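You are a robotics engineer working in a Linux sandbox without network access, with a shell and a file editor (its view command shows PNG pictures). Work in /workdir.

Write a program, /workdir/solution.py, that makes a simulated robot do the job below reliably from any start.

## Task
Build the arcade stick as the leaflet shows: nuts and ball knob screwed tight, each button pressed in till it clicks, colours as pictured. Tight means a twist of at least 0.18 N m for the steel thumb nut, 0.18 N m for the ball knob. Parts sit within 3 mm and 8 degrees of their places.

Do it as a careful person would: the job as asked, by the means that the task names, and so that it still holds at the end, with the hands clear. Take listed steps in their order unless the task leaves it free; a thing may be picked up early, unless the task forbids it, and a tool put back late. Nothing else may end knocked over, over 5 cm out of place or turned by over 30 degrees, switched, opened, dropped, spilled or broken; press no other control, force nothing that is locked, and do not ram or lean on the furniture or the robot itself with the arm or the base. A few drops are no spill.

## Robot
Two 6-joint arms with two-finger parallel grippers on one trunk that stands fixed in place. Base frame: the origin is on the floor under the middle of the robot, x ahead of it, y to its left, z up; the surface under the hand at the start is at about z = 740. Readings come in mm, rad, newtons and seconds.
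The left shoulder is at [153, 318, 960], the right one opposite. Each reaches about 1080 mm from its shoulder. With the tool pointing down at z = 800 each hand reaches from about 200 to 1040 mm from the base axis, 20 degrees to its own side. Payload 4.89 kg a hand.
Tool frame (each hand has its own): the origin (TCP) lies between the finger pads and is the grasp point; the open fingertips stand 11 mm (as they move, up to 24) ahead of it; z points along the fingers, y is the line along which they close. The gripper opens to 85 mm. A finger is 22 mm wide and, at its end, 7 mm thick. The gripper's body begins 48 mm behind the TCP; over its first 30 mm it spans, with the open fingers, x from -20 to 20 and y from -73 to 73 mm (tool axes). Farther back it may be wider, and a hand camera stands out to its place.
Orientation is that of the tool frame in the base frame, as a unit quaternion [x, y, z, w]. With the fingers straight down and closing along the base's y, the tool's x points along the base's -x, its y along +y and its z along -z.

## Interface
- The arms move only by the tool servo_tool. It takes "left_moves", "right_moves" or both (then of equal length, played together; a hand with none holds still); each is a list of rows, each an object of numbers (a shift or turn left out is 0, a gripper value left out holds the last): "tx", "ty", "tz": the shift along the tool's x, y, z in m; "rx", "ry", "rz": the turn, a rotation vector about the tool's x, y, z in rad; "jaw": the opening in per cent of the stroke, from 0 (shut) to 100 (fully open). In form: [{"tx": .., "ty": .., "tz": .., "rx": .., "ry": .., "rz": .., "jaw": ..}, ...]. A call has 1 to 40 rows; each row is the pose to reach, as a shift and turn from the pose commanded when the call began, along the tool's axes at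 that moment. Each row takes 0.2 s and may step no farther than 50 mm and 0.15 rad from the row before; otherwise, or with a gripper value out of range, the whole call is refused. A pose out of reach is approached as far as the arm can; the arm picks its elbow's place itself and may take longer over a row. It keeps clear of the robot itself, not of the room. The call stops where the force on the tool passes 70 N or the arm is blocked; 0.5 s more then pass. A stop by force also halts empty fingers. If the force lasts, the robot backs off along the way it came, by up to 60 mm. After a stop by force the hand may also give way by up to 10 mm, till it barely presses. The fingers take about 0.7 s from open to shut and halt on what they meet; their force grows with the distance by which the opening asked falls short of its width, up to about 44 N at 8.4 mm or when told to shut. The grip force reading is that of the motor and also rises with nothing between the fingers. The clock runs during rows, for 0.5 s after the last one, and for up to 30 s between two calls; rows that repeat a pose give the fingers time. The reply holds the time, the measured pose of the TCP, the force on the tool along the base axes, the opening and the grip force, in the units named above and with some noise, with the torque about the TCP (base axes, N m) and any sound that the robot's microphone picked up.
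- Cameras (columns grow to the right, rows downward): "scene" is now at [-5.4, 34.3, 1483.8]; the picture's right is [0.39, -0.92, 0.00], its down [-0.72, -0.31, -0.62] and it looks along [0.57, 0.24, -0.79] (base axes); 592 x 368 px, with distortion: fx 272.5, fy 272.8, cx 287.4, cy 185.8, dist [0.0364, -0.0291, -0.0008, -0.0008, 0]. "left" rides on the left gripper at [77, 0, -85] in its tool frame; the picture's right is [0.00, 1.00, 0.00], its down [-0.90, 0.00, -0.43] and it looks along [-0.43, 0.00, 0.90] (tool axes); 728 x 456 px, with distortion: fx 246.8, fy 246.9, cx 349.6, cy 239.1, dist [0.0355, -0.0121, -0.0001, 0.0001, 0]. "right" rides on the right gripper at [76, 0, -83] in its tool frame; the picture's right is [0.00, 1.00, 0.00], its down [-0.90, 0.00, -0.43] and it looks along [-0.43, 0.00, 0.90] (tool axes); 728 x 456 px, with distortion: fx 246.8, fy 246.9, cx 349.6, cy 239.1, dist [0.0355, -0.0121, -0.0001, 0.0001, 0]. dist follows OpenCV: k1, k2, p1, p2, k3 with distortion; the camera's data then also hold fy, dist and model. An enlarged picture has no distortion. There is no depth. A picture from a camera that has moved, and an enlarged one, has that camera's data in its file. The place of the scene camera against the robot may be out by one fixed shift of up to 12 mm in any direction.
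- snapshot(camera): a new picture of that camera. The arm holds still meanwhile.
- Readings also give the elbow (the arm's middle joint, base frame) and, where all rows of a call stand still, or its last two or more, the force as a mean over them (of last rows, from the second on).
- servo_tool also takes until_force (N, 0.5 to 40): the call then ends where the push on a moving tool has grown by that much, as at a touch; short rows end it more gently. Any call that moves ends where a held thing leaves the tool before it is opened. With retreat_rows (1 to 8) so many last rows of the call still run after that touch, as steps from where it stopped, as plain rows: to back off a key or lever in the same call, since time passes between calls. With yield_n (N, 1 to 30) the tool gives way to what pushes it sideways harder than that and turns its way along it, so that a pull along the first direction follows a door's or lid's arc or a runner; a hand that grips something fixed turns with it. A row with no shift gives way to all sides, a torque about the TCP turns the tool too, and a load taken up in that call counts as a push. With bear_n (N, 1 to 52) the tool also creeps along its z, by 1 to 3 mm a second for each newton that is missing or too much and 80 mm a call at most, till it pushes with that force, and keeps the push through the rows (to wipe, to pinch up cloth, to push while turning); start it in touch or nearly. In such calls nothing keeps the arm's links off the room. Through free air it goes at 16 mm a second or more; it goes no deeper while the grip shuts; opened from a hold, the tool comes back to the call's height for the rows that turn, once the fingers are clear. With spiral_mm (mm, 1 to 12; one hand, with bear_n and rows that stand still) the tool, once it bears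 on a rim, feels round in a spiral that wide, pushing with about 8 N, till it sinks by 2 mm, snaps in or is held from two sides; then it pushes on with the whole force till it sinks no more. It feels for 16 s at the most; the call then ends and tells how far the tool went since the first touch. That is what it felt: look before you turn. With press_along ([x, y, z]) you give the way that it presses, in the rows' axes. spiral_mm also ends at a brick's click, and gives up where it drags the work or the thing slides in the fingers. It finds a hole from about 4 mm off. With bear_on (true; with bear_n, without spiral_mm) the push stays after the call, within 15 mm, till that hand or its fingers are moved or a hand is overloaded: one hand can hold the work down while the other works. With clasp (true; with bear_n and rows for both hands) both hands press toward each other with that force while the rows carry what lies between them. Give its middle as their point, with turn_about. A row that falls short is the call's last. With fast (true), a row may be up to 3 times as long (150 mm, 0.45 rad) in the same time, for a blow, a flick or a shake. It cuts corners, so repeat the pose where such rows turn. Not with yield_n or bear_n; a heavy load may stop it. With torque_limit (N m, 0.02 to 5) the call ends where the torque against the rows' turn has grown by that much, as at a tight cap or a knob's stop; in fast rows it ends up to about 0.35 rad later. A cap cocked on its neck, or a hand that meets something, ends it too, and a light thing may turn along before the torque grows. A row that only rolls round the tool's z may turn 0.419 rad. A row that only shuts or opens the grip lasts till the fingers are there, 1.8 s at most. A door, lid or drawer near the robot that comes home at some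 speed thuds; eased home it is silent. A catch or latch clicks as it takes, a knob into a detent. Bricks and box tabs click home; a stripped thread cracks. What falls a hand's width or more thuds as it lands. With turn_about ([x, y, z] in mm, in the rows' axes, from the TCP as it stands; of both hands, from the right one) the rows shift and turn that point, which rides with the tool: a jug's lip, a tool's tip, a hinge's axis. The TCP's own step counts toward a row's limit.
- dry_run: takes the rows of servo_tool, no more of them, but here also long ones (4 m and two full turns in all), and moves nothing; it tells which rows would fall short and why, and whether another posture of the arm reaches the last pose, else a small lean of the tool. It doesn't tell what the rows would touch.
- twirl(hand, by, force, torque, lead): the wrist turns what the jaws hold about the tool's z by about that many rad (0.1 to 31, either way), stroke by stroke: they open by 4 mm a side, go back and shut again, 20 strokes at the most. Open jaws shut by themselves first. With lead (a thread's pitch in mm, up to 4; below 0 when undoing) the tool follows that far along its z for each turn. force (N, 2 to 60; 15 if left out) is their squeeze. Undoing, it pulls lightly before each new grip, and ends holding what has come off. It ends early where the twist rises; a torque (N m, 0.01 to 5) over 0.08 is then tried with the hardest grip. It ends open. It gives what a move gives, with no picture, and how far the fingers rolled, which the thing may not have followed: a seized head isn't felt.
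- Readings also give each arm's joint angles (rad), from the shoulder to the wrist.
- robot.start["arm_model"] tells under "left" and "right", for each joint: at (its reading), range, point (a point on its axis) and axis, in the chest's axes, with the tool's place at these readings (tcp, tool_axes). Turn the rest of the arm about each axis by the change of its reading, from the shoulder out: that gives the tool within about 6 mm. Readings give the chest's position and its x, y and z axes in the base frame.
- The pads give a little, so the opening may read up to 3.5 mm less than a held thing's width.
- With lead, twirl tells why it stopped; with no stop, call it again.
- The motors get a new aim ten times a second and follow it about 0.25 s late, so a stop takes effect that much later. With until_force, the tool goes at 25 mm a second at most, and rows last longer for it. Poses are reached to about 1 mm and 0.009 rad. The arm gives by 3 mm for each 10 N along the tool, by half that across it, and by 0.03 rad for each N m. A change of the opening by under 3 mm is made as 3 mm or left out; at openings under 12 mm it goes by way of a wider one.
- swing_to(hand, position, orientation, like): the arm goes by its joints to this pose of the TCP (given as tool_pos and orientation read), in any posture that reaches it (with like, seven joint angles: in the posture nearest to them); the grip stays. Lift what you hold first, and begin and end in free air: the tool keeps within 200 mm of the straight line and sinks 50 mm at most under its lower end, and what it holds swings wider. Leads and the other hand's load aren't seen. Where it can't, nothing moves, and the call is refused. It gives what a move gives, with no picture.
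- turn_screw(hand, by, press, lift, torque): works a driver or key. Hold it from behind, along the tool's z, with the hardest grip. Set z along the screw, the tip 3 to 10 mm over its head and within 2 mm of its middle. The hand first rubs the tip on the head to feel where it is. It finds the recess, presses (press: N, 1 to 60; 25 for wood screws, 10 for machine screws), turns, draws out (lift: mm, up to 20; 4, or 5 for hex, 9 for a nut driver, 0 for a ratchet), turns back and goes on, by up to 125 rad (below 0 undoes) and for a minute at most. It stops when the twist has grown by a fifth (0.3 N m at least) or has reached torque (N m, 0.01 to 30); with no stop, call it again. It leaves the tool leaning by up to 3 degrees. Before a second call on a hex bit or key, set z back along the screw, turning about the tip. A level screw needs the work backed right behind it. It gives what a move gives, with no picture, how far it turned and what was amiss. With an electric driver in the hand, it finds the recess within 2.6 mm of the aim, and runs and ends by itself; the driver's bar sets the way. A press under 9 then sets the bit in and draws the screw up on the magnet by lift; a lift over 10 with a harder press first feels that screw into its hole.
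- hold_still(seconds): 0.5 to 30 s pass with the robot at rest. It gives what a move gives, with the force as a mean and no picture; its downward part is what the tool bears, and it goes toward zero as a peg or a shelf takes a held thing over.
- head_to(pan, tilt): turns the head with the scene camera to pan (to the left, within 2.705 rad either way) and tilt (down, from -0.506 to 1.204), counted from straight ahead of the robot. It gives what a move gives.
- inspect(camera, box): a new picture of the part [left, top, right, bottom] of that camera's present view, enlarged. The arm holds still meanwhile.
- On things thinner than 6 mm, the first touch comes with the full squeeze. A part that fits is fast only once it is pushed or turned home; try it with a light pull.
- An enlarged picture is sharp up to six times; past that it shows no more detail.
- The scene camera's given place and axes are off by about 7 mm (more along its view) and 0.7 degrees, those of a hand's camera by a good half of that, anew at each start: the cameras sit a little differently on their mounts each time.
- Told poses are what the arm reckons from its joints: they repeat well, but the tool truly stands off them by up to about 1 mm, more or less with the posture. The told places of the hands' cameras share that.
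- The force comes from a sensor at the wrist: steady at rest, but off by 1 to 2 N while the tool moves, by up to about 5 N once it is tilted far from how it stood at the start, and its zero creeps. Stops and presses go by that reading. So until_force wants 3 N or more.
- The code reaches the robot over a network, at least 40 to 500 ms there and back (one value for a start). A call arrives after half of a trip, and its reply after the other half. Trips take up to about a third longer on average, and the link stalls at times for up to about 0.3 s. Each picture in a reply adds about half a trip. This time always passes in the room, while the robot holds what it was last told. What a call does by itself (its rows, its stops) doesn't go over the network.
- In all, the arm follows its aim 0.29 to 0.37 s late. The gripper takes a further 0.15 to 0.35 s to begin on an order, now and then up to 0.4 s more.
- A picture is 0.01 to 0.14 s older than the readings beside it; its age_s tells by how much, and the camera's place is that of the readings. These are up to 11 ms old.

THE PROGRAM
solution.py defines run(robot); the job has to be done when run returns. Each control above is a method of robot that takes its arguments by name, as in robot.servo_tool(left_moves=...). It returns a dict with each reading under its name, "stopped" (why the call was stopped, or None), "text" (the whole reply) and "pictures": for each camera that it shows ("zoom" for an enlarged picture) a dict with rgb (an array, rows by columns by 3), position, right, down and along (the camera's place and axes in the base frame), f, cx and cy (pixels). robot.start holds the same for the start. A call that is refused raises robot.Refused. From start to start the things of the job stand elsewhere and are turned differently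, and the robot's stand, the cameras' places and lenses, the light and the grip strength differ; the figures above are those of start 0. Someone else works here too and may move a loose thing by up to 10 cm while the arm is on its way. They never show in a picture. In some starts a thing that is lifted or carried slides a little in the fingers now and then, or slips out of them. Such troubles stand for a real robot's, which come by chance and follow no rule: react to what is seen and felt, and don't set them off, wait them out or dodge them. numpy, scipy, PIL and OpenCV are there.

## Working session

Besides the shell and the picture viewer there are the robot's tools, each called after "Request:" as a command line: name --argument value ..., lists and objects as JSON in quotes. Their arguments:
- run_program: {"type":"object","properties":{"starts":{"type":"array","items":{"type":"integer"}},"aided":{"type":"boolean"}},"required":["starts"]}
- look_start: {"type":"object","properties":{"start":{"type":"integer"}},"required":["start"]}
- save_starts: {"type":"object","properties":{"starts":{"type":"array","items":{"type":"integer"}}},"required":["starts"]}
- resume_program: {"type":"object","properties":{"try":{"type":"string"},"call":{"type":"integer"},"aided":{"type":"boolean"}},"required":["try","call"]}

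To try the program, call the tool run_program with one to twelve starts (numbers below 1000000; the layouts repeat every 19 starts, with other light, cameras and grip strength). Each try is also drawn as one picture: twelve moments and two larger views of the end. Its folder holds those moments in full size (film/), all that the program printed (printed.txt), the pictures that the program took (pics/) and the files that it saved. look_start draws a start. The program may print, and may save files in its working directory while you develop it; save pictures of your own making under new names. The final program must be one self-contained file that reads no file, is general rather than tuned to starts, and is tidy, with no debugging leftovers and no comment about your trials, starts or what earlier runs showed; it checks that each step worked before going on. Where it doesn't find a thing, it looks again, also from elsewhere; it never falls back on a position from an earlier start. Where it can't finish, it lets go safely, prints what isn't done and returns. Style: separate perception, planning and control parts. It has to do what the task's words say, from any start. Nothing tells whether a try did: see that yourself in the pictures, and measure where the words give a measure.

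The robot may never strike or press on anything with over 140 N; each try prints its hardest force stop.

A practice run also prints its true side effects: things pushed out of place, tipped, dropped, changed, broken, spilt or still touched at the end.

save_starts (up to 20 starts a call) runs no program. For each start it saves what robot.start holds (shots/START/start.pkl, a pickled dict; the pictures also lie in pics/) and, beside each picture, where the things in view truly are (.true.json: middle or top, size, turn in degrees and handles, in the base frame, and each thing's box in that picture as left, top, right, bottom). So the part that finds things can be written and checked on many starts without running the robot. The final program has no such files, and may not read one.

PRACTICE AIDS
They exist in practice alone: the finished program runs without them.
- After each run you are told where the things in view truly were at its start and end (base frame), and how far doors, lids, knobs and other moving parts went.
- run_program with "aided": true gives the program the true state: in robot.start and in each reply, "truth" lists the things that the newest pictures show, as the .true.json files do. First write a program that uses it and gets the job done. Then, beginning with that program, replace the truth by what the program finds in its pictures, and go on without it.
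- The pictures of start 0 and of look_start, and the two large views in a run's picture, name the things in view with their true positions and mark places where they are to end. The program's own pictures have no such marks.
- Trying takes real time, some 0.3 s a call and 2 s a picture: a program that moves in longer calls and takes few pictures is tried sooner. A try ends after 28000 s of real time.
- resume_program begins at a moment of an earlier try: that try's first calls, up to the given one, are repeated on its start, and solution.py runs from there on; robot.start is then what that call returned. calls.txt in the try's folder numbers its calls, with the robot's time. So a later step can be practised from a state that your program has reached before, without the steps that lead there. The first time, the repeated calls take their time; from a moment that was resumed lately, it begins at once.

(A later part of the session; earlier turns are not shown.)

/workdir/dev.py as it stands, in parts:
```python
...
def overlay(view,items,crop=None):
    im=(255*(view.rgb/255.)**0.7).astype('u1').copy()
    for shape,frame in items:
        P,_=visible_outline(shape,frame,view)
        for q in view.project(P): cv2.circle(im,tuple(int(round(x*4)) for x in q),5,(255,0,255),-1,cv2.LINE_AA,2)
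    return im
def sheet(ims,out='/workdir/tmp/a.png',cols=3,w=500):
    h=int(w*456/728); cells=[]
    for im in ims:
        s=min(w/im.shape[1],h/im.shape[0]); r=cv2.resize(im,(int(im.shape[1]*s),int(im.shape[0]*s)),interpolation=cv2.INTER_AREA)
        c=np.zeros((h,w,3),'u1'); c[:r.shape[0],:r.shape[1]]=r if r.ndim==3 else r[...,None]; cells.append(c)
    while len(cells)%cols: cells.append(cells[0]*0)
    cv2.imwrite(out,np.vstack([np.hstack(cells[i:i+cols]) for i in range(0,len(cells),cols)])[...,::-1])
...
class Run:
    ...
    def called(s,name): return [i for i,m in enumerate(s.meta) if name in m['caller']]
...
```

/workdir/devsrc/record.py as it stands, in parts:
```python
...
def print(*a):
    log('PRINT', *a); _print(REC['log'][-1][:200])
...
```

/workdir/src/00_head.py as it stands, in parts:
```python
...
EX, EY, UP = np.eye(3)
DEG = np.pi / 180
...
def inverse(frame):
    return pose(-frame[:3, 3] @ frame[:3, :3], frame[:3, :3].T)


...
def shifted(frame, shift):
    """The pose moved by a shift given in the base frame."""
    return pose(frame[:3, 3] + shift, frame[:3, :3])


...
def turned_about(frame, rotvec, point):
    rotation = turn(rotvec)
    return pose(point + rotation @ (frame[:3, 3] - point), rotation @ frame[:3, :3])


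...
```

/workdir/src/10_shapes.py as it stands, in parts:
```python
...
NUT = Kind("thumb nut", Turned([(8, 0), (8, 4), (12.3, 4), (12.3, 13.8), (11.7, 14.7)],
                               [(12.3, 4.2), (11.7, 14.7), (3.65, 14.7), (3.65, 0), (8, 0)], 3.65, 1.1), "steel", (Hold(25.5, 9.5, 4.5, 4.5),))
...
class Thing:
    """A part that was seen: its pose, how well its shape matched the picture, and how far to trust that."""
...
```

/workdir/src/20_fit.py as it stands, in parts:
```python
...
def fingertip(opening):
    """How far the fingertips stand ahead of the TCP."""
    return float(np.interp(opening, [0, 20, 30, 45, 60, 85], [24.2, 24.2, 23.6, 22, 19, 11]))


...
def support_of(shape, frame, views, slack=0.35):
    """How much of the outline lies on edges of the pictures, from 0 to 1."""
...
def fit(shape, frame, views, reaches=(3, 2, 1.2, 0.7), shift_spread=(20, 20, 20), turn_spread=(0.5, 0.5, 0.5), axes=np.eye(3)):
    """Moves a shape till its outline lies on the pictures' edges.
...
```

```bash
cd /workdir && python3 - <<'E'
import pickle,re,collections,glob
c=collections.Counter()
for f in glob.glob('runs/012_start*/rec.pkl'):
    for name,kw,r in pickle.load(open(f,'rb'))['calls']:
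        if r.get('stopped'): c[name+': '+re.sub(r'\d+','N',r['stopped'])[:230]]+=1
for k,v in c.most_common(): print(v,k)
R=pickle.load(open('runs/012_start9/rec.pkl','rb'))['calls']
print(R[48][2]['text'][:900])
E
cat > tmp/f1.py <<'E'
exec(open('/workdir/dev.py').read())
for s in (0,1,2,5,7,10,11,12):
    r=Run(f'012_start{s}')
    for i in r.called('aim'):
        m=r.meta[i]
        if 'close_view' not in m['caller'] or r.load(i).kind is not NUT: continue
        load,view=r.load(i),r.view(i); out=[]
        for x, z, pitch in ((0, 0, 0), (0, 4, 0), (0, 8, 0), (4, 0, 0), (-4, 0, 0), (0, 2, 0.2), (0, 2, -0.2)):
            guess = view.tool @ shifted(turned_about(load.frame, EY * pitch, UP * fingertip(view.opening)), [x, 0, z])
            fr = fit(NUT.shape, guess, [view], (3, 2, 1.2, 0.7, 0.5), (2, 0.3, 1.5), (0.01, 0.1, 1e-3), view.tool[:3, :3])
            t=Thing(NUT,inverse(view.tool)@fr); d=t.middle-load.middle; out.append('%.2f(%.1f,%.1f,%d)'%(support_of(NUT.shape,fr,[view]),d[0],d[2],180-t.tilt/DEG))
        print(s,'%.2f'%support_of(NUT.shape,view.tool@load.frame,[view]),' '.join(out))
        if s in (0,7): globals().setdefault('ims',[]).append(overlay(view,[(NUT.shape,view.tool@load.frame)]))
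sheet(ims,cols=2,w=700)
E
python3 tmp/f1.py
```

```text
116 servo_tool: stopped in row N (left hand): the force on the tool changed by as much as was asked; the commanded pose now lies on the row's line, as far along as the tool got
67 servo_tool: stopped in row N (left hand): the force on the tool passed its limit at N N (the readings are from after the stop); the commanded pose is now the measured one
21 twirl: the twist at the wrist rose to the torque asked for
13 servo_tool: stopped in row N (left hand): the arm was blocked (hand on something outside); the commanded pose is now the measured one
11 servo_tool: stopped in row N (left hand): the arm was blocked; the commanded pose is now the measured one
10 servo_tool: stopped in row N (left hand): it sank and bears again, or is held from two sides; the commanded pose is now the measured one
6 twirl: the jaws are shut, and hold nothing
5 servo_tool: stopped in row N (left hand): the held thing left the tool; the commanded pose is now the measured one
3 servo_tool: stopped in row N (left hand): the arm was blocked (forearm on something outside); the commanded pose is now the measured one
clock: 103.6
left_tool_pos: [243.0, 452.7, 879.2]
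left_orientation: [0.002, 0.996, -0.062, -0.063]
left_wrist_force: [0.5, -0.4, 0.1]
left_ft_torque: [0.07, 0.09, -0.02]
left_grip_width: 60.4
left_finger_force: 0.0
left_joint angles: [-0.934, -0.747, 0.0, 2.674, 1.752, 1.597, -0.935]
left_elbow: [-106.0, 183.8, 1272.1]
left hand out of reach, approached as far as the arm can: row 1 (row 1: the arm would meet the robot's body; short by 22.0 mm and 0.052 rad)
right_tool_pos: [399.6, -509.8, 1110.1]
right_orientation: [0.0, 1.0, 0.001, 0.001]
right_wrist_force: [-0.3, 0.0, 0.1]
right_ft_torque: [-0.01, -0.06, 0.04]
right_grip_width: 85.2
right_finger_force: 0.0
right_joint angles: [-0.651, -0.405, 0.0, 1.972, 1.567, 1.569, -0.651]
right_elbow: [-68.9, -312.9, 1351.0]
left joints allow a turn about the tool's z of: [0.0, -0.175]
chest position: [-0.1, -0.0, 960.1]
chest axes: [[1.0, 0.0, 0.0
0 0.58 0.63(0.4,-0.2,0) 0.59(-0.8,1.2,0) 0.21(1.5,8.4,4) 0.64(1.8,-1.6,1) 0.24(-4.2,-0.1,0) 0.59(-0.1,0.5,1) 0.49(-0.3,0.7,8)
0 0.52 0.63(2.0,-1.7,2) 0.46(-1.7,2.5,0) 0.26(1.5,8.2,5) 0.63(2.3,-2.0,2) 0.33(-4.2,-1.1,0) 0.57(0.9,-0.4,1) 0.44(-0.4,1.1,7)
1 0.43 0.65(1.0,-0.1,1) 0.59(-1.2,2.6,0) 0.27(2.3,8.4,0) 0.67(2.7,-2.0,2) 0.31(-5.4,-0.5,0) 0.59(-0.7,2.0,0) 0.50(-1.1,2.2,9)
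1 0.39 0.59(0.4,0.8,1) 0.55(-0.8,2.6,0) 0.23(-0.7,8.0,0) 0.59(2.7,-1.6,1) 0.34(-5.0,-0.9,3) 0.55(-0.3,2.1,0) 0.54(0.0,1.1,4)
2 0.62 0.66(1.3,-1.4,0) 0.53(-1.7,2.1,2) 0.26(1.6,8.2,2) 0.51(1.5,-1.4,4) 0.57(-0.3,0.4,1) 0.65(1.0,-1.0,0) 0.51(-0.4,0.7,6)
2 0.59 0.60(0.3,-0.6,0) 0.51(-1.4,2.2,0) 0.28(1.6,8.1,2) 0.28(3.9,-0.3,1) 0.30(-6.2,-0.2,0) 0.56(-0.6,1.0,1) 0.52(-0.2,-0.0,5)
5 0.59 0.63(1.0,-0.8,0) 0.58(-1.0,1.8,2) 0.33(1.8,8.2,1) 0.64(2.7,-2.6,1) 0.32(-4.7,-0.2,0) 0.58(-0.4,1.0,0) 0.54(-0.3,1.0,8)
5 0.43 0.60(1.5,-0.8,1) 0.53(-1.4,2.6,0) 0.29(-1.2,7.5,2) 0.62(2.8,-2.3,3) 0.32(-4.4,0.0,0) 0.59(-0.1,1.2,1) 0.49(-0.6,1.7,9)
7 0.44 0.58(1.7,-1.2,0) 0.46(-1.5,2.3,2) 0.21(1.9,8.4,3) 0.60(2.8,-2.4,1) 0.27(-4.8,-0.4,2) 0.48(-0.8,1.5,0) 0.44(-0.4,1.2,7)
7 0.56 0.60(0.5,-0.9,0) 0.49(-1.3,1.6,0) 0.26(0.9,9.0,2) 0.61(1.0,-1.6,0) 0.58(-0.0,-0.3,0) 0.53(-0.1,0.3,1) 0.53(-1.2,0.9,7)
10 0.46 0.55(0.4,-0.0,0) 0.48(-1.1,2.2,0) 0.24(1.7,8.5,1) 0.52(1.2,-0.7,2) 0.27(-4.2,-0.3,1) 0.51(-0.0,0.9,1) 0.41(-0.1,1.3,9)
11 0.45 0.62(0.9,-0.7,0) 0.55(-0.8,2.1,0) 0.25(1.6,8.3,3) 0.63(1.3,-1.2,0) 0.26(-4.7,-0.5,0) 0.55(-0.4,1.7,1) 0.51(-0.9,1.6,6)
11 0.45 0.54(0.7,-0.4,0) 0.49(-0.7,1.8,0) 0.26(0.8,8.8,4) 0.58(1.8,-1.6,1) 0.28(-5.3,-1.0,0) 0.50(-0.4,1.5,0) 0.47(-1.0,1.8,6)
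12 0.63 0.66(-0.1,0.3,0) 0.62(-1.1,2.0,0) 0.32(1.7,8.0,2) 0.68(1.2,-1.2,0) 0.32(-5.5,-0.3,3) 0.63(-0.7,1.6,0) 0.63(-0.9,1.2,6)
12 0.61 0.69(0.3,-0.2,0) 0.57(-1.8,2.4,0) 0.25(1.3,8.3,3) 0.65(2.6,-2.7,0) 0.28(-4.0,0.2,1) 0.58(-0.9,1.3,0) 0.46(-1.0,1.3,10)
```

View /workdir/tmp/a.png

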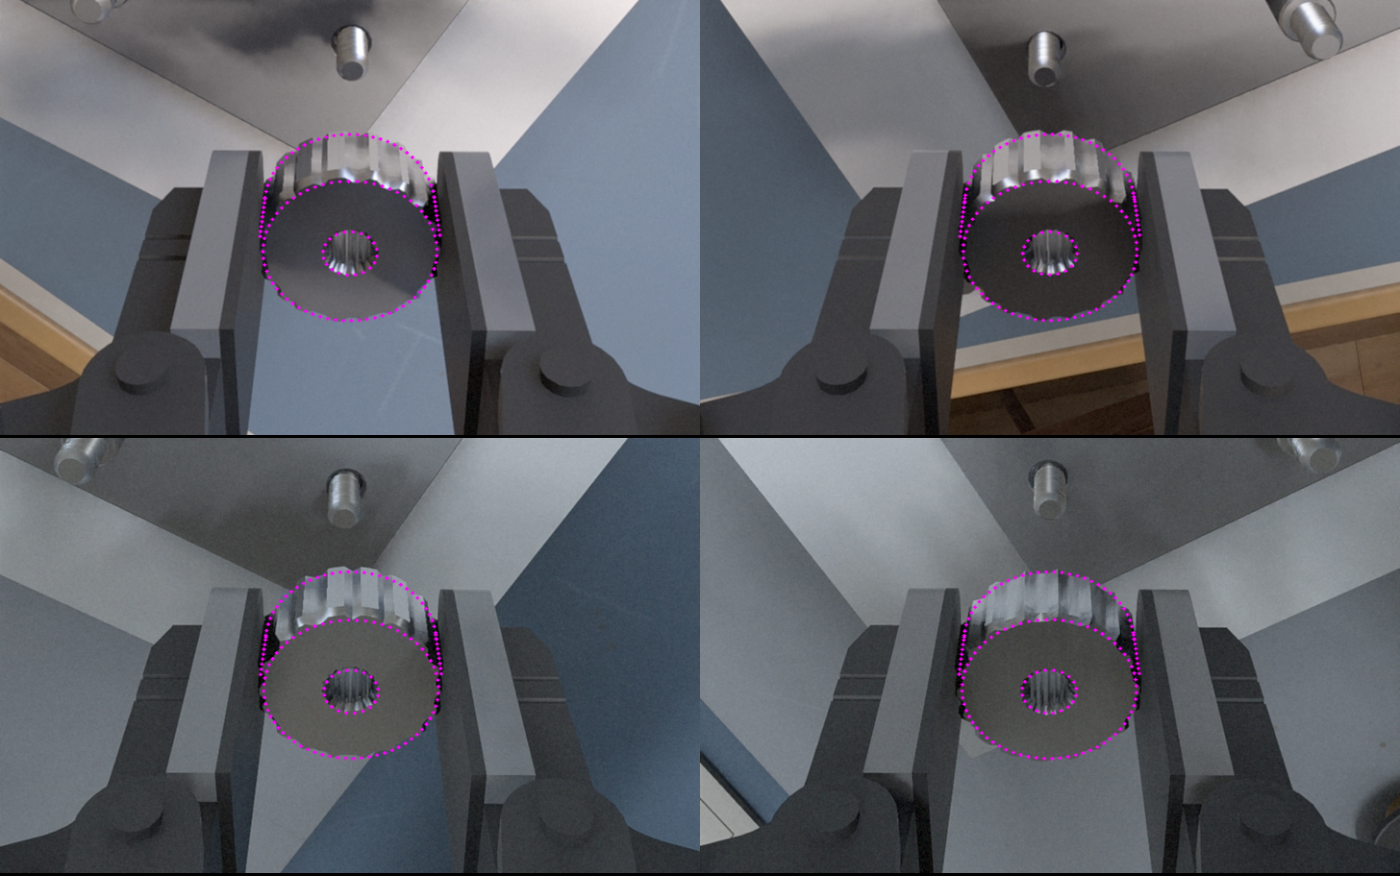

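```bash
cd /workdir; ls; wc -l src/*.py; cat build.sh
```

```text
__pycache__
build.sh
dev.py
devsrc
exp
fake.py
mont.py
pics
runs
shots
solution.py
src
start0
tmp
tools_truth.py
  127 src/00_head.py
  260 src/10_shapes.py
  166 src/20_fit.py
  104 src/24_layout.py
  350 src/26_parts.py
  325 src/30_plan.py
  103 src/40_arm.py
  379 src/50_job.py
 1814 total
#!/bin/bash
# ./build.sh [dev files...]  -> solution.py
cd /workdir; cat src/*.py > solution.py; for f in "$@"; do cat devsrc/$f.py >> solution.py; done; python3 -m py_compile solution.py && wc -l solution.py
```

```bash
cd /workdir; cat src/00_head.py src/10_shapes.py src/20_fit.py
```

```text
"""Builds the arcade stick that the leaflet shows.

Lengths are in mm, angles in rad, poses are 4x4 matrices in the robot's base frame.
The file has five parts: geometry helpers, the product, perception, planning and control, and the job itself.
"""
import copy
from contextlib import suppress
from dataclasses import dataclass, replace

import cv2
import numpy as np
from scipy.optimize import least_squares
from scipy.spatial import cKDTree
from scipy.spatial.transform import Rotation

# ======================================================================================================================
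# Geometry helpers
# ======================================================================================================================

EX, EY, UP = np.eye(3)
DEG = np.pi / 180


class Trouble(Exception):
    """A step did not go as planned, and may be tried again."""


class Lost(Exception):
    """A step cannot be done."""


def unit(v):
    v = np.asarray(v, float)
    return v / np.maximum(np.linalg.norm(v, axis=-1, keepdims=True), 1e-12)


def norm(v):
    return np.sqrt(np.einsum("...i,...i", v, v))


def angle(a, b):
    return float(np.arccos(np.clip(unit(a) @ unit(b), -1, 1)))


def turn(rotvec):
    return Rotation.from_rotvec(np.array(rotvec, float)).as_matrix()


def rotvec_of(matrix):
    return Rotation.from_matrix(matrix[:3, :3]).as_rotvec()


def pose(position=(0, 0, 0), rotation=np.eye(3)):
    result = np.eye(4)
    result[:3, :3], result[:3, 3] = rotation, position
    return result


def inverse(frame):
    return pose(-frame[:3, 3] @ frame[:3, :3], frame[:3, :3].T)


def apply(frame, points):
    return np.asarray(points, float) @ frame[:3, :3].T + frame[:3, 3]


def shifted(frame, shift):
    """The pose moved by a shift given in the base frame."""
    return pose(frame[:3, 3] + shift, frame[:3, :3])


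def along(frame, distance):
    """The pose moved along its own z axis."""
    return shifted(frame, frame[:3, 2] * distance)


def turned_about(frame, rotvec, point):
    rotation = turn(rotvec)
    return pose(point + rotation @ (frame[:3, 3] - point), rotation @ frame[:3, :3])


def swing(a, b):
    """Rotation vector of the shortest turn from direction a to direction b."""
    axis = np.cross(a, b)
    if norm(axis) < 1e-9:
        axis = np.cross(a, EX if abs(a[0]) < 0.9 else EY)
    return unit(axis) * angle(a, b)


def heading(yaw, tilt=np.pi / 2):
    """The direction that leans by tilt from the vertical towards yaw."""
    return np.array([np.sin(tilt) * np.cos(yaw), np.sin(tilt) * np.sin(yaw), np.cos(tilt)])


def yaw_of(frame):
    return float(np.arctan2(frame[1, 0], frame[0, 0]))


def level(position, yaw=0.0):
    return pose(position, turn(UP * yaw))


def wrapped(radians):
    return (radians + np.pi) % (2 * np.pi) - np.pi


def box_surface(low, high, spacing):
    """Points spread over the faces of an axis-parallel box."""
    ticks = [np.linspace(a, b, int(np.ceil((b - a) / spacing)) + 1) for a, b in zip(low, high)]
    grid = np.stack(np.meshgrid(*ticks), -1).reshape(-1, 3)
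    return grid[(np.isclose(grid, low) | np.isclose(grid, high)).any(1)]


def box_distance(points, low, high):
    gap = np.maximum(np.asarray(low) - points, points - np.asarray(high))
    return norm(np.maximum(gap, 0)) + np.minimum(gap.max(-1), 0)


def behind_box(points, eye, low, high):
    """Which points are hidden from the eye by an axis-parallel box."""
    ray = eye - points
    ray[np.abs(ray) < 1e-9] = 1e-9
    a, b = (np.asarray(low) - points) / ray, (np.asarray(high) - points) / ray
    enter, leave = np.minimum(a, b).max(1), np.maximum(a, b).min(1)
    return (enter < leave) & (leave > 0) & (enter < 1)


# ======================================================================================================================
# The product: shapes of the parts and their places
# ======================================================================================================================

def circle(radius, centre, count=32):
    """Points and tangents of a level circle."""
    a = (np.arange(count) + 0.5) * 2 * np.pi / count
    radial = np.stack([np.cos(a), np.sin(a), 0 * a], 1)
    return radial * radius + centre, np.cross(UP, radial)


def segment(start, end, spacing):
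    count = max(1, int(round(norm(end - start) / spacing)))
    share = (np.arange(count)[:, None] + 0.5) / count
    return start + share * (end - start), np.tile(unit(end - start), (count, 1))


def rectangle(half_x, half_y, centre, spacing):
    corners = np.array([[-half_x, -half_y, 0], [half_x, -half_y, 0], [half_x, half_y, 0], [-half_x, half_y, 0]], float) + centre
    return joined([segment(corners[i], corners[(i + 1) % 4], spacing) for i in range(4)])


def joined(curves):
    return np.vstack([c[0] for c in curves]), np.vstack([c[1] for c in curves])


class Turned:
    """A solid of revolution, given by its (radius, height) profile from the foot up, and the circles that show as edges."""

    RAY_STEPS = np.array([0.7, 1.4, 2.2, 3.2, 4.5, 6, 8, 10.5, 13, 16, 19, 22, 25, 28, 32])

    def __init__(self, profile, edges, bore=0.0, spacing=2.0):
        self.profile = np.array(profile, float)
        self.radius, self.height, self.bore, self.spacing = self.profile[:, 0].max(), self.profile[-1, 1], bore, spacing
        self.middle = np.array([0, 0, self.height / 2])
        self.edges = joined([circle(r, [0, 0, z], max(12, int(2 * np.pi * r / spacing))) for r, z in edges])
        self.discs = [(max(r0, r1), z0, z1) for (r0, z0), (r1, z1) in zip(self.profile[:-1], self.profile[1:]) if z1 > z0]
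        rings = [circle(r, [0, 0, z], 16)[0] for r, z in self.profile]
        self.pieces = [np.vstack(pair) for pair in zip(rings[:-1], rings[1:])]
        self.hull = np.vstack(rings)

    def distance(self, points):
        section = np.stack([np.hypot(points[..., 0], points[..., 1]), points[..., 2]], -1)
        return np.min([box_distance(section, (-r, z0), (r, z1)) for r, z0, z1 in self.discs], 0)

    def hides(self, points, eye):
        """Which points on the solid's own surface are hidden from the eye."""
        samples = points[:, None] + unit(eye - points)[:, None] * self.RAY_STEPS[:, None]
        r, z = np.hypot(samples[..., 0], samples[..., 1]), samples[..., 2]
        wall = np.interp(z, self.profile[:, 1] + np.arange(len(self.profile)) * 1e-4, self.profile[:, 0])
        return ((z > 0.05) & (z < self.height - 0.05) & (r < wall - 0.05) & (r > self.bore + 0.05)).any(1)

    def flanks(self, eye):
        """The lines along which the view grazes the side walls."""
        lines, distance, bearing = [], max(np.hypot(eye[0], eye[1]), 1e-6), np.arctan2(eye[1], eye[0])
        for (r0, z0), (r1, z1) in zip(self.profile[:-1], self.profile[1:]):
            if z1 - z0 < self.spacing:
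                continue
            cosine = (r0 + (r1 - r0) * (eye[2] - z0) / (z1 - z0)) / distance
            if abs(cosine) < 0.7:
                for side in (-1, 1):
                    radial = heading(bearing + side * np.arccos(cosine))
                    lines.append(segment(radial * r0 + UP * z0, radial * r1 + UP * z1, self.spacing))
        return lines

    def outline(self, eye):
        points, tangents = joined([self.edges] + self.flanks(eye))
        seen = ~self.hides(points, eye)
        return points[seen], tangents[seen]


class Ball(Turned):
    """A sphere with a flat foot and a threaded hole in it."""

    def __init__(self, radius, height, hole):
        z = height * (1 - np.cos(np.linspace(0, np.pi, 12))) / 2
        super().__init__(np.stack([np.sqrt(np.maximum(radius ** 2 - (z - height + radius) ** 2, 0)), z], 1), [(hole, 0)])
        self.radius, self.hole, self.middle = radius, hole, np.array([0, 0, height - radius])
        self.pieces = [self.hull]

    def distance(self, points):
        return np.maximum(norm(points - self.middle) - self.radius, -points[..., 2])

    def outline(self, eye):
        depth = self.radius ** 2 / norm(eye - self.middle)
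        points, tangents = circle(np.sqrt(self.radius ** 2 - depth ** 2), [0, 0, depth], 64)
        rotation = turn(swing(UP, unit(eye - self.middle)))
        points, tangents = points @ rotation.T + self.middle, tangents @ rotation.T
        round_part = points[:, 2] > 0
        curves = [(points[round_part], tangents[round_part])]
        if -unit(eye)[2] > 0.25:
            curves.append(self.edges)
        return joined(curves)


class LeverUnit:
    """A switch box under a plate with two stud holes, and the shaft on top. The plate's long side runs along y."""

    BOX, BOX_HEIGHT, HALF_WIDTH, HALF_LENGTH, PLATE_TOP, HOLE_PITCH, HOLE = 21.5, 28.0, 27.0, 60.0, 32.0, 46.0, 3.6
    shaft = Turned([(4.9, 0), (4.9, 30), (3, 30), (3, 39), (2.2, 40)], [(4.9, 0), (4.9, 30), (2.2, 40)])
    height = PLATE_TOP + shaft.height
    radius = float(np.hypot(HALF_WIDTH, HALF_LENGTH))
    middle = np.array([0, 0, PLATE_TOP - 2])

    def __init__(self):
        self.top = UP * self.PLATE_TOP
        holes = [circle(self.HOLE, self.top + side * self.HOLE_PITCH * EY, 16) for side in (-1, 1)]
        self.edges = joined([rectangle(self.HALF_WIDTH, self.HALF_LENGTH, self.top, 4),
                             rectangle(self.HALF_WIDTH, self.HALF_LENGTH, UP * self.BOX_HEIGHT, 8)] + holes)
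        self.plate = np.array([[-self.HALF_WIDTH, -self.HALF_LENGTH, self.BOX_HEIGHT], [self.HALF_WIDTH, self.HALF_LENGTH, self.PLATE_TOP]])
        self.box = np.array([[-self.BOX, -self.BOX, 0], [self.BOX, self.BOX, self.BOX_HEIGHT]])
        self.pieces = [box_surface(*self.plate, 15), box_surface(*self.box, 15), self.shaft.hull + self.top]
        self.hull = np.vstack(self.pieces)

    def distance(self, points):
        return np.min([box_distance(points, *self.plate), box_distance(points, *self.box), self.shaft.distance(points - self.top)], 0)

    def outline(self, eye):
        shaft_points, shaft_tangents = self.shaft.outline(eye - self.top)
        points, tangents = joined([self.edges, (shaft_points + self.top, shaft_tangents)])
        seen = ~behind_box(points, eye, self.plate[0] + 0.1, self.plate[1] - 0.1)
        return points[seen], tangents[seen]


class Slab:
    """A box whose top face lies at z = 0, with the edges that show on that face."""

    middle = np.zeros(3)

    def __init__(self, half_x, half_y, depth, edges):
        self.box, self.edges = np.array([[-half_x, -half_y, -depth], [half_x, half_y, 0]], float), joined(edges)
        self.radius, self.height = float(np.hypot(half_x, half_y)), depth
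        self.hull = box_surface(*self.box, 1000)
        self.pieces = [self.hull]

    def distance(self, points):
        return box_distance(points, *self.box)

    def outline(self, eye):
        return self.edges


class Board(Slab):
    """A slab whose sides show as well."""

    def outline(self, eye):
        points, tangents = self.edges
        foot = points - UP * self.height
        seen = (np.cross(tangents, UP) * (eye - foot)).sum(1) > 0.25 * norm(eye - foot)
        return joined([self.edges, (foot[seen], tangents[seen])])


def button_shape(rim):
    body, cap = rim - 1.9, rim - 4.25
    return Turned([(body - 1.5, 0), (body, 1.5), (body, 20.2), (rim, 20.2), (rim, 22.4), (rim - 1.3, 23.5), (cap, 23.5), (cap, 27.2),
                   (cap - 2, 28.5), (0, 29)],
                  [(body, 1.5), (rim, 20.2), (rim, 22.4), (cap, 23.5), (cap, 27.2)])


@dataclass(eq=False)
class Hold:
    """Where the fingers close on a part: its width there, the height over its foot, and how far the tips reach past.

    The side that the pads can bear on runs up and down from that height by span.
    """
    width: float
    height: float
    depth: float
    span: float


@dataclass(eq=False)
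class Kind:
    """A kind of part. The first of its holds is the one to fit it by."""
    name: str
    shape: object
    colour: str
    holds: tuple = ()


def button(colour, rim):
    return Kind(f"{colour} button", button_shape(rim), colour, (Hold(2 * rim, 21.4, 7, 1), Hold(2 * rim - 3.8, 7, 5, 5)))


LEVER = Kind("lever unit", LeverUnit(), "steel", (Hold(9.8, 50, 12, 12),))
NUT = Kind("thumb nut", Turned([(8, 0), (8, 4), (12.3, 4), (12.3, 13.8), (11.7, 14.7)],
                               [(12.3, 4.2), (11.7, 14.7), (3.65, 14.7), (3.65, 0), (8, 0)], 3.65, 1.1), "steel", (Hold(25.5, 9.5, 4.5, 4.5),))
SLEEVE = Kind("shaft sleeve", Turned([(7.3, 0), (7.3, 29.3)], [(7.3, 0), (7.3, 29.3), (5, 29.3), (5, 0)], 5, 1.3), "black", (Hold(14.7, 20, 6, 9),))
WASHER = Kind("dust washer", Turned([(19.9, 0), (19.9, 2.9)], [(19.9, 0), (19.9, 2.9), (8, 2.9), (8, 0)], 8), "black", (Hold(40, 1.5, 4, 1.4),))
BALL = Kind("ball knob", Ball(17.4, 32.1, 3.0), "red", (Hold(34.6, 14.7, 8, 0),))
WHITE = button("white", 13.6)
BLUE, RED, YELLOW, GREEN = (button(colour, 16.6) for colour in ("blue", "red", "yellow", "green"))
STAND = Kind("washer stand", Turned([(12, 0), (12, 12), (5, 12), (5, 17)], [(12, 12)]), "wood")
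UNKNOWN = Kind("something", Turned([(17, 0), (17, 32)], [(17, 32)]), "any")
BUTTONS = (WHITE, BLUE, RED, YELLOW, GREEN)
KINDS = (LEVER, NUT, SLEEVE, WASHER, BALL) + BUTTONS


@dataclass(eq=False)
class Place:
    """Where the foot of a part belongs, in the panel's frame: x runs from the stick to the buttons, z = 0 is the panel's face.

    On its way down the part meets its hole or pin with its foot at the height entry, and is caught by it below the height caught.
    """
    kind: Kind
    x: float
    y: float
    z: float
    entry: float
    caught: float

    @property
    def frame(self):
        return pose((self.x, self.y, self.z))


STICK, WINDOW, STUD_HEIGHT, PLATE_TOP, BUTTON_SEAT = (-92.0, -5.0), 22.5, 17.0, 4.2, -20.0
STUDS = [(STICK[0], STICK[1] + side * LeverUnit.HOLE_PITCH) for side in (-1, 1)]
SHAFT_TOP = PLATE_TOP + LeverUnit.shaft.height
LEAFLET = ([Place(LEVER, *STICK, PLATE_TOP - LeverUnit.PLATE_TOP, 0, -25)]
           + [Place(NUT, *stud, PLATE_TOP, STUD_HEIGHT, STUD_HEIGHT - 3.5) for stud in STUDS]
           + [Place(SLEEVE, *STICK, PLATE_TOP, SHAFT_TOP, 15), Place(WASHER, *STICK, PLATE_TOP, SHAFT_TOP, 22),
              Place(BALL, *STICK, PLATE_TOP + 29.5, SHAFT_TOP, SHAFT_TOP - 2.8)]
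           + [Place(kind, x, y, BUTTON_SEAT, 0, -4) for kind, x, y in (
               (WHITE, 37, 66), (WHITE, 78, 66), (WHITE, 119, 66),
               (BLUE, -4, 4), (RED, 37, 16), (YELLOW, 78, 16), (GREEN, 119, 10),
               (GREEN, -8, -42), (YELLOW, 33, -30), (RED, 74, -30), (BLUE, 115, -36))])
HOLES = [(place.x, place.y, place.kind.shape.radius - 1.6) for place in LEAFLET if place.kind in BUTTONS]
CASE = Slab(150, 96, 49, [rectangle(148, 94, [0, 0, 0], 5), rectangle(WINDOW, WINDOW, [*STICK, 0], 3)]
            + [circle(r, [x, y, 0], 24) for x, y, r in HOLES])
STUD = Turned([(3, 0), (3, STUD_HEIGHT)], [(3, 0)])
BOARD = Board(148.5, 398.7, 12, [rectangle(148.5, 398.7, [0, 0, 0], 6)])
MAT = np.array([[-384.0, -585.0], [359.0, 564.0]])
SHEET = Slab(150, 210, 1, [rectangle(150, 210, [0, 0, 0], 6)])
SHEET_ON_FOOT = pose(rotation=turn(-60 * DEG * EY)) @ pose(SHEET.box[1, 0] * EX)
TABLE_Z, STAND_TOP = 740.0, 12.0
BOARD_Z = TABLE_Z + BOARD.height


@dataclass(eq=False)
class Thing:
    """A part that was seen: its pose, how well its shape matched the picture, and how far to trust that."""
    kind: Kind
    frame: np.ndarray
    score: float = 0.0
    evidence: float = 0.0
    trust: float = 0.0

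    @property
    def middle(self):
        return apply(self.frame, self.kind.shape.middle)

    @property
    def tilt(self):
        return angle(self.frame[:3, 2], UP)

    def distance(self, points):
        return self.kind.shape.distance(apply(inverse(self.frame), points))


# ======================================================================================================================
# Perception: pictures and the fitting of shapes to their edges
# ======================================================================================================================

def fingertip(opening):
    """How far the fingertips stand ahead of the TCP."""
    return float(np.interp(opening, [0, 20, 30, 45, 60, 85], [24.2, 24.2, 23.6, 22, 19, 11]))


def finger_boxes(opening):
    """The pads, finger backs and knuckles as boxes in the tool frame."""
    tip, half = fingertip(opening), opening / 2
    boxes = []
    for width, inner, outer, back, front in ((11, 0, 7.3, 37.5, 0), (7.5, 7, 13.5, 38, 6), (14, 0, 33, 58, 37)):
        boxes.append(([-width, half + inner, tip - back], [width, half + outer, tip - front]))
        boxes.append(([-width, -half - outer, tip - back], [width, -half - inner, tip - front]))
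    return boxes


def told_camera(picture):
    u, _, vt = np.linalg.svd(np.stack([picture["right"], picture["down"], picture["along"]], 1))
    return pose(picture["position"], u @ vt)


class View:
    """An undistorted picture of a hand camera, with the poses of camera and tool."""

    def __init__(self, picture, mount, fix, opening):
        self.told = told_camera(picture)
        self.tool, self.camera, self.opening = self.told @ inverse(mount), self.told @ fix, opening
        self.rgb, self.f, self.centre = picture["rgb"], float(picture["f"]), np.array([picture["cx"], picture["cy"]], float)
        self.size = np.array(self.rgb.shape[1::-1])
        self.tensors, self.screens, self.blind = {}, [], np.zeros(self.rgb.shape[:2], bool)

    @property
    def eye(self):
        return self.camera[:3, 3]

    def project(self, points):
        local = (points - self.eye) @ self.camera[:3, :3]
        return local[..., :2] / np.maximum(local[..., 2:], 1e-3) * self.f + self.centre

    def ray(self, pixels):
        flat = (np.asarray(pixels, float) - self.centre) / self.f
        return unit(np.concatenate([flat, np.ones_like(flat[..., :1])], -1) @ self.camera[:3, :3].T)

    def on_level(self, pixels, z):
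        ray = self.ray(pixels)
        return self.eye + ray * ((z - self.eye[2]) / np.minimum(ray[..., 2:], -1e-3))

    def pixel_size(self, point):
        return float((point - self.eye) @ self.camera[:3, 2]) / self.f

    def shows(self, points, margin=3):
        """Which points lie inside the picture and are not hidden: by the fingers, a screen (a pose and a box) or a blind spot."""
        pixels = self.project(points)
        seen = ((pixels > margin) & (pixels < self.size - 1 - margin)).all(1)
        seen[seen] = ~self.blind[pixels[seen, 1].astype(int), pixels[seen, 0].astype(int)]
        low = np.flatnonzero(seen & (pixels[:, 1] > self.centre[1]))
        if len(low):
            to_tool = inverse(self.tool)
            local, eye = apply(to_tool, points[low]), apply(to_tool, self.eye)
            hidden = [behind_box(local, eye, np.add(a, -0.4), np.add(b, 0.4)) for a, b in finger_boxes(self.opening)]
            seen[low] = ~np.any(hidden, 0) & (pixels[low, 1] < self.centre[1] + 0.45 * self.f)
        for frame, box in self.screens:
            to_box = inverse(frame)
            seen &= ~behind_box(apply(to_box, points), apply(to_box, self.eye), *box)
        return seen

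    def silhouette(self, pieces, grow=0.0):
        """A mask of the pixels that convex sets of points cover, grown by some mm."""
        mask = np.zeros(self.rgb.shape[:2], np.uint8)
        for points in pieces:
            points = points[(points - self.eye) @ self.camera[:3, 2] > 15]
            if len(points) > 2:
                corners = cv2.convexHull(np.round(self.project(points)).astype(np.int32))
                cv2.fillConvexPoly(mask, corners, 1)
                if grow:
                    cv2.polylines(mask, [corners], True, 1, int(2 * grow / self.pixel_size(points.mean(0))) + 1)
        return mask > 0

    def covered_by(self, shape, frame, grow=0.0):
        return self.silhouette([apply(frame, piece) for piece in shape.pieces], grow)

    def tensor(self, blur):
        """The structure tensor of the colour gradient, and the gradient of the grain, at a blur given in pixels."""
        blur = float(2 ** (np.round(2 * np.log2(np.clip(blur, 1.0, 6))) / 2))
        if blur not in self.tensors:
            image = cv2.GaussianBlur(np.sqrt(self.rgb.astype(np.float32) + 8), (0, 0), blur)
            gx, gy = (cv2.Sobel(image, cv2.CV_32F, dx, 1 - dx, scale=blur / 8) for dx in (1, 0))
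            tensor = np.dstack([(gx * gx).sum(2), (gx * gy).sum(2), (gy * gy).sum(2)])
            self.tensors[blur] = tensor, float(np.median(np.sqrt(tensor[::4, ::4, 0] + tensor[::4, ::4, 2])))
        return self.tensors[blur]

    def edge_profiles(self, points, tangents, offsets, blur):
        """For each point of an outline: the way across it, and the strength of like-running edges at offsets that way."""
        across = unit(np.cross(tangents, points - self.eye))
        pixels = self.project(points[:, None] + across[:, None] * offsets[:, None]).astype(np.float32)
        tensor, grain = self.tensor(blur)
        j = cv2.remap(tensor, pixels[..., 0], pixels[..., 1], cv2.INTER_LINEAR)
        way = unit(self.project(points + 0.1 * tangents) - self.project(points))
        c, s = way[:, :1], way[:, 1:]
        lengthwise = np.maximum(j[..., 0] * c * c + 2 * j[..., 1] * c * s + j[..., 2] * s * s, 0)
        crosswise = np.maximum(j[..., 0] + j[..., 2] - lengthwise, 0)
        return across, np.maximum(np.sqrt(crosswise) - 1.3 * np.sqrt(lengthwise), 0) / (1.5 * grain + 0.04)


def visible_outline(shape, frame, view):
    points, tangents = shape.outline(apply(inverse(frame), view.eye))
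    points, tangents = apply(frame, points), tangents @ frame[:3, :3].T
    seen = view.shows(points)
    return points[seen], tangents[seen]


def match_edges(shape, frame, view, reach):
    """Outline points, the way across the outline, the offset of the likeliest edge within reach, and trust in it."""
    points, tangents = visible_outline(shape, frame, view)
    if len(points) < 4:
        return np.zeros((0, 3)), np.zeros((0, 3)), np.zeros(0), np.zeros(0)
    pixel = view.pixel_size(points.mean(0))
    reach = max(reach, 2 * pixel)
    offsets = np.linspace(-reach, reach, 21)
    across, strength = view.edge_profiles(points, tangents, offsets, max(reach / 7, 0.16) / pixel)
    before, middle, after = strength[:, :-2], strength[:, 1:-1], strength[:, 2:]
    merit = ((middle >= before) & (middle > after)) * middle / (middle + 2) * np.exp(-(offsets[1:-1] / reach) ** 2 * 1.5)
    rows, best = np.arange(len(points)), merit.argmax(1)
    a, b, c = before[rows, best], middle[rows, best], after[rows, best]
    offset = offsets[best + 1] + (offsets[1] - offsets[0]) * np.clip(0.5 * (a - c) / (a - 2 * b + c - 1e-9), -0.5, 0.5)
    return points, across, offset, (merit[rows, best] > 0) * b * b / (b * b + 1)


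def support_of(shape, frame, views, slack=0.35):
    """How much of the outline lies on edges of the pictures, from 0 to 1."""
    scores = []
    for view in views:
        points, _, offset, trust = match_edges(shape, frame, view, 2.5 * slack)
        if len(points):
            scores.append(trust * np.exp(-0.5 * (offset / max(slack, 0.8 * view.pixel_size(points.mean(0)))) ** 2))
    return float(np.concatenate(scores).mean()) if scores else 0.0


def fit(shape, frame, views, reaches=(3, 2, 1.2, 0.7), shift_spread=(20, 20, 20), turn_spread=(0.5, 0.5, 0.5), axes=np.eye(3)):
    """Moves a shape till its outline lies on the pictures' edges.

    The spreads tell how far, along and about the given axes, the shape may be from its first pose.
    """
    first, centre = frame, apply(frame, shape.middle)
    stiffness = np.zeros((6, 6))
    stiffness[:3, :3] = axes @ np.diag(1 / np.square(shift_spread)) @ axes.T
    stiffness[3:, 3:] = axes @ np.diag(1 / np.square(turn_spread)) @ axes.T
    for reach in reaches:
        for _ in range(2):
            points, across, offset, trust = (np.concatenate(c) for c in zip(*[match_edges(shape, frame, v, reach) for v in views]))
            if len(points) < 10:
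                return frame
            middle = apply(frame, shape.middle)
            slope = np.hstack([across, np.cross(points - middle, across)])
            drift = np.concatenate([middle - centre, rotvec_of(frame @ inverse(first))])
            step = np.zeros(6)
            for tolerance in (0.6, 0.35, 0.25):
                weight = trust / (1 + ((offset - slope @ step) / (tolerance * reach)) ** 2) ** 2 / (0.6 * reach) ** 2
                step = np.linalg.solve(slope.T * weight @ slope + stiffness, slope.T @ (weight * offset) - stiffness @ drift)
            frame = shifted(turned_about(frame, step[3:], middle), step[:3])
    return frame
```

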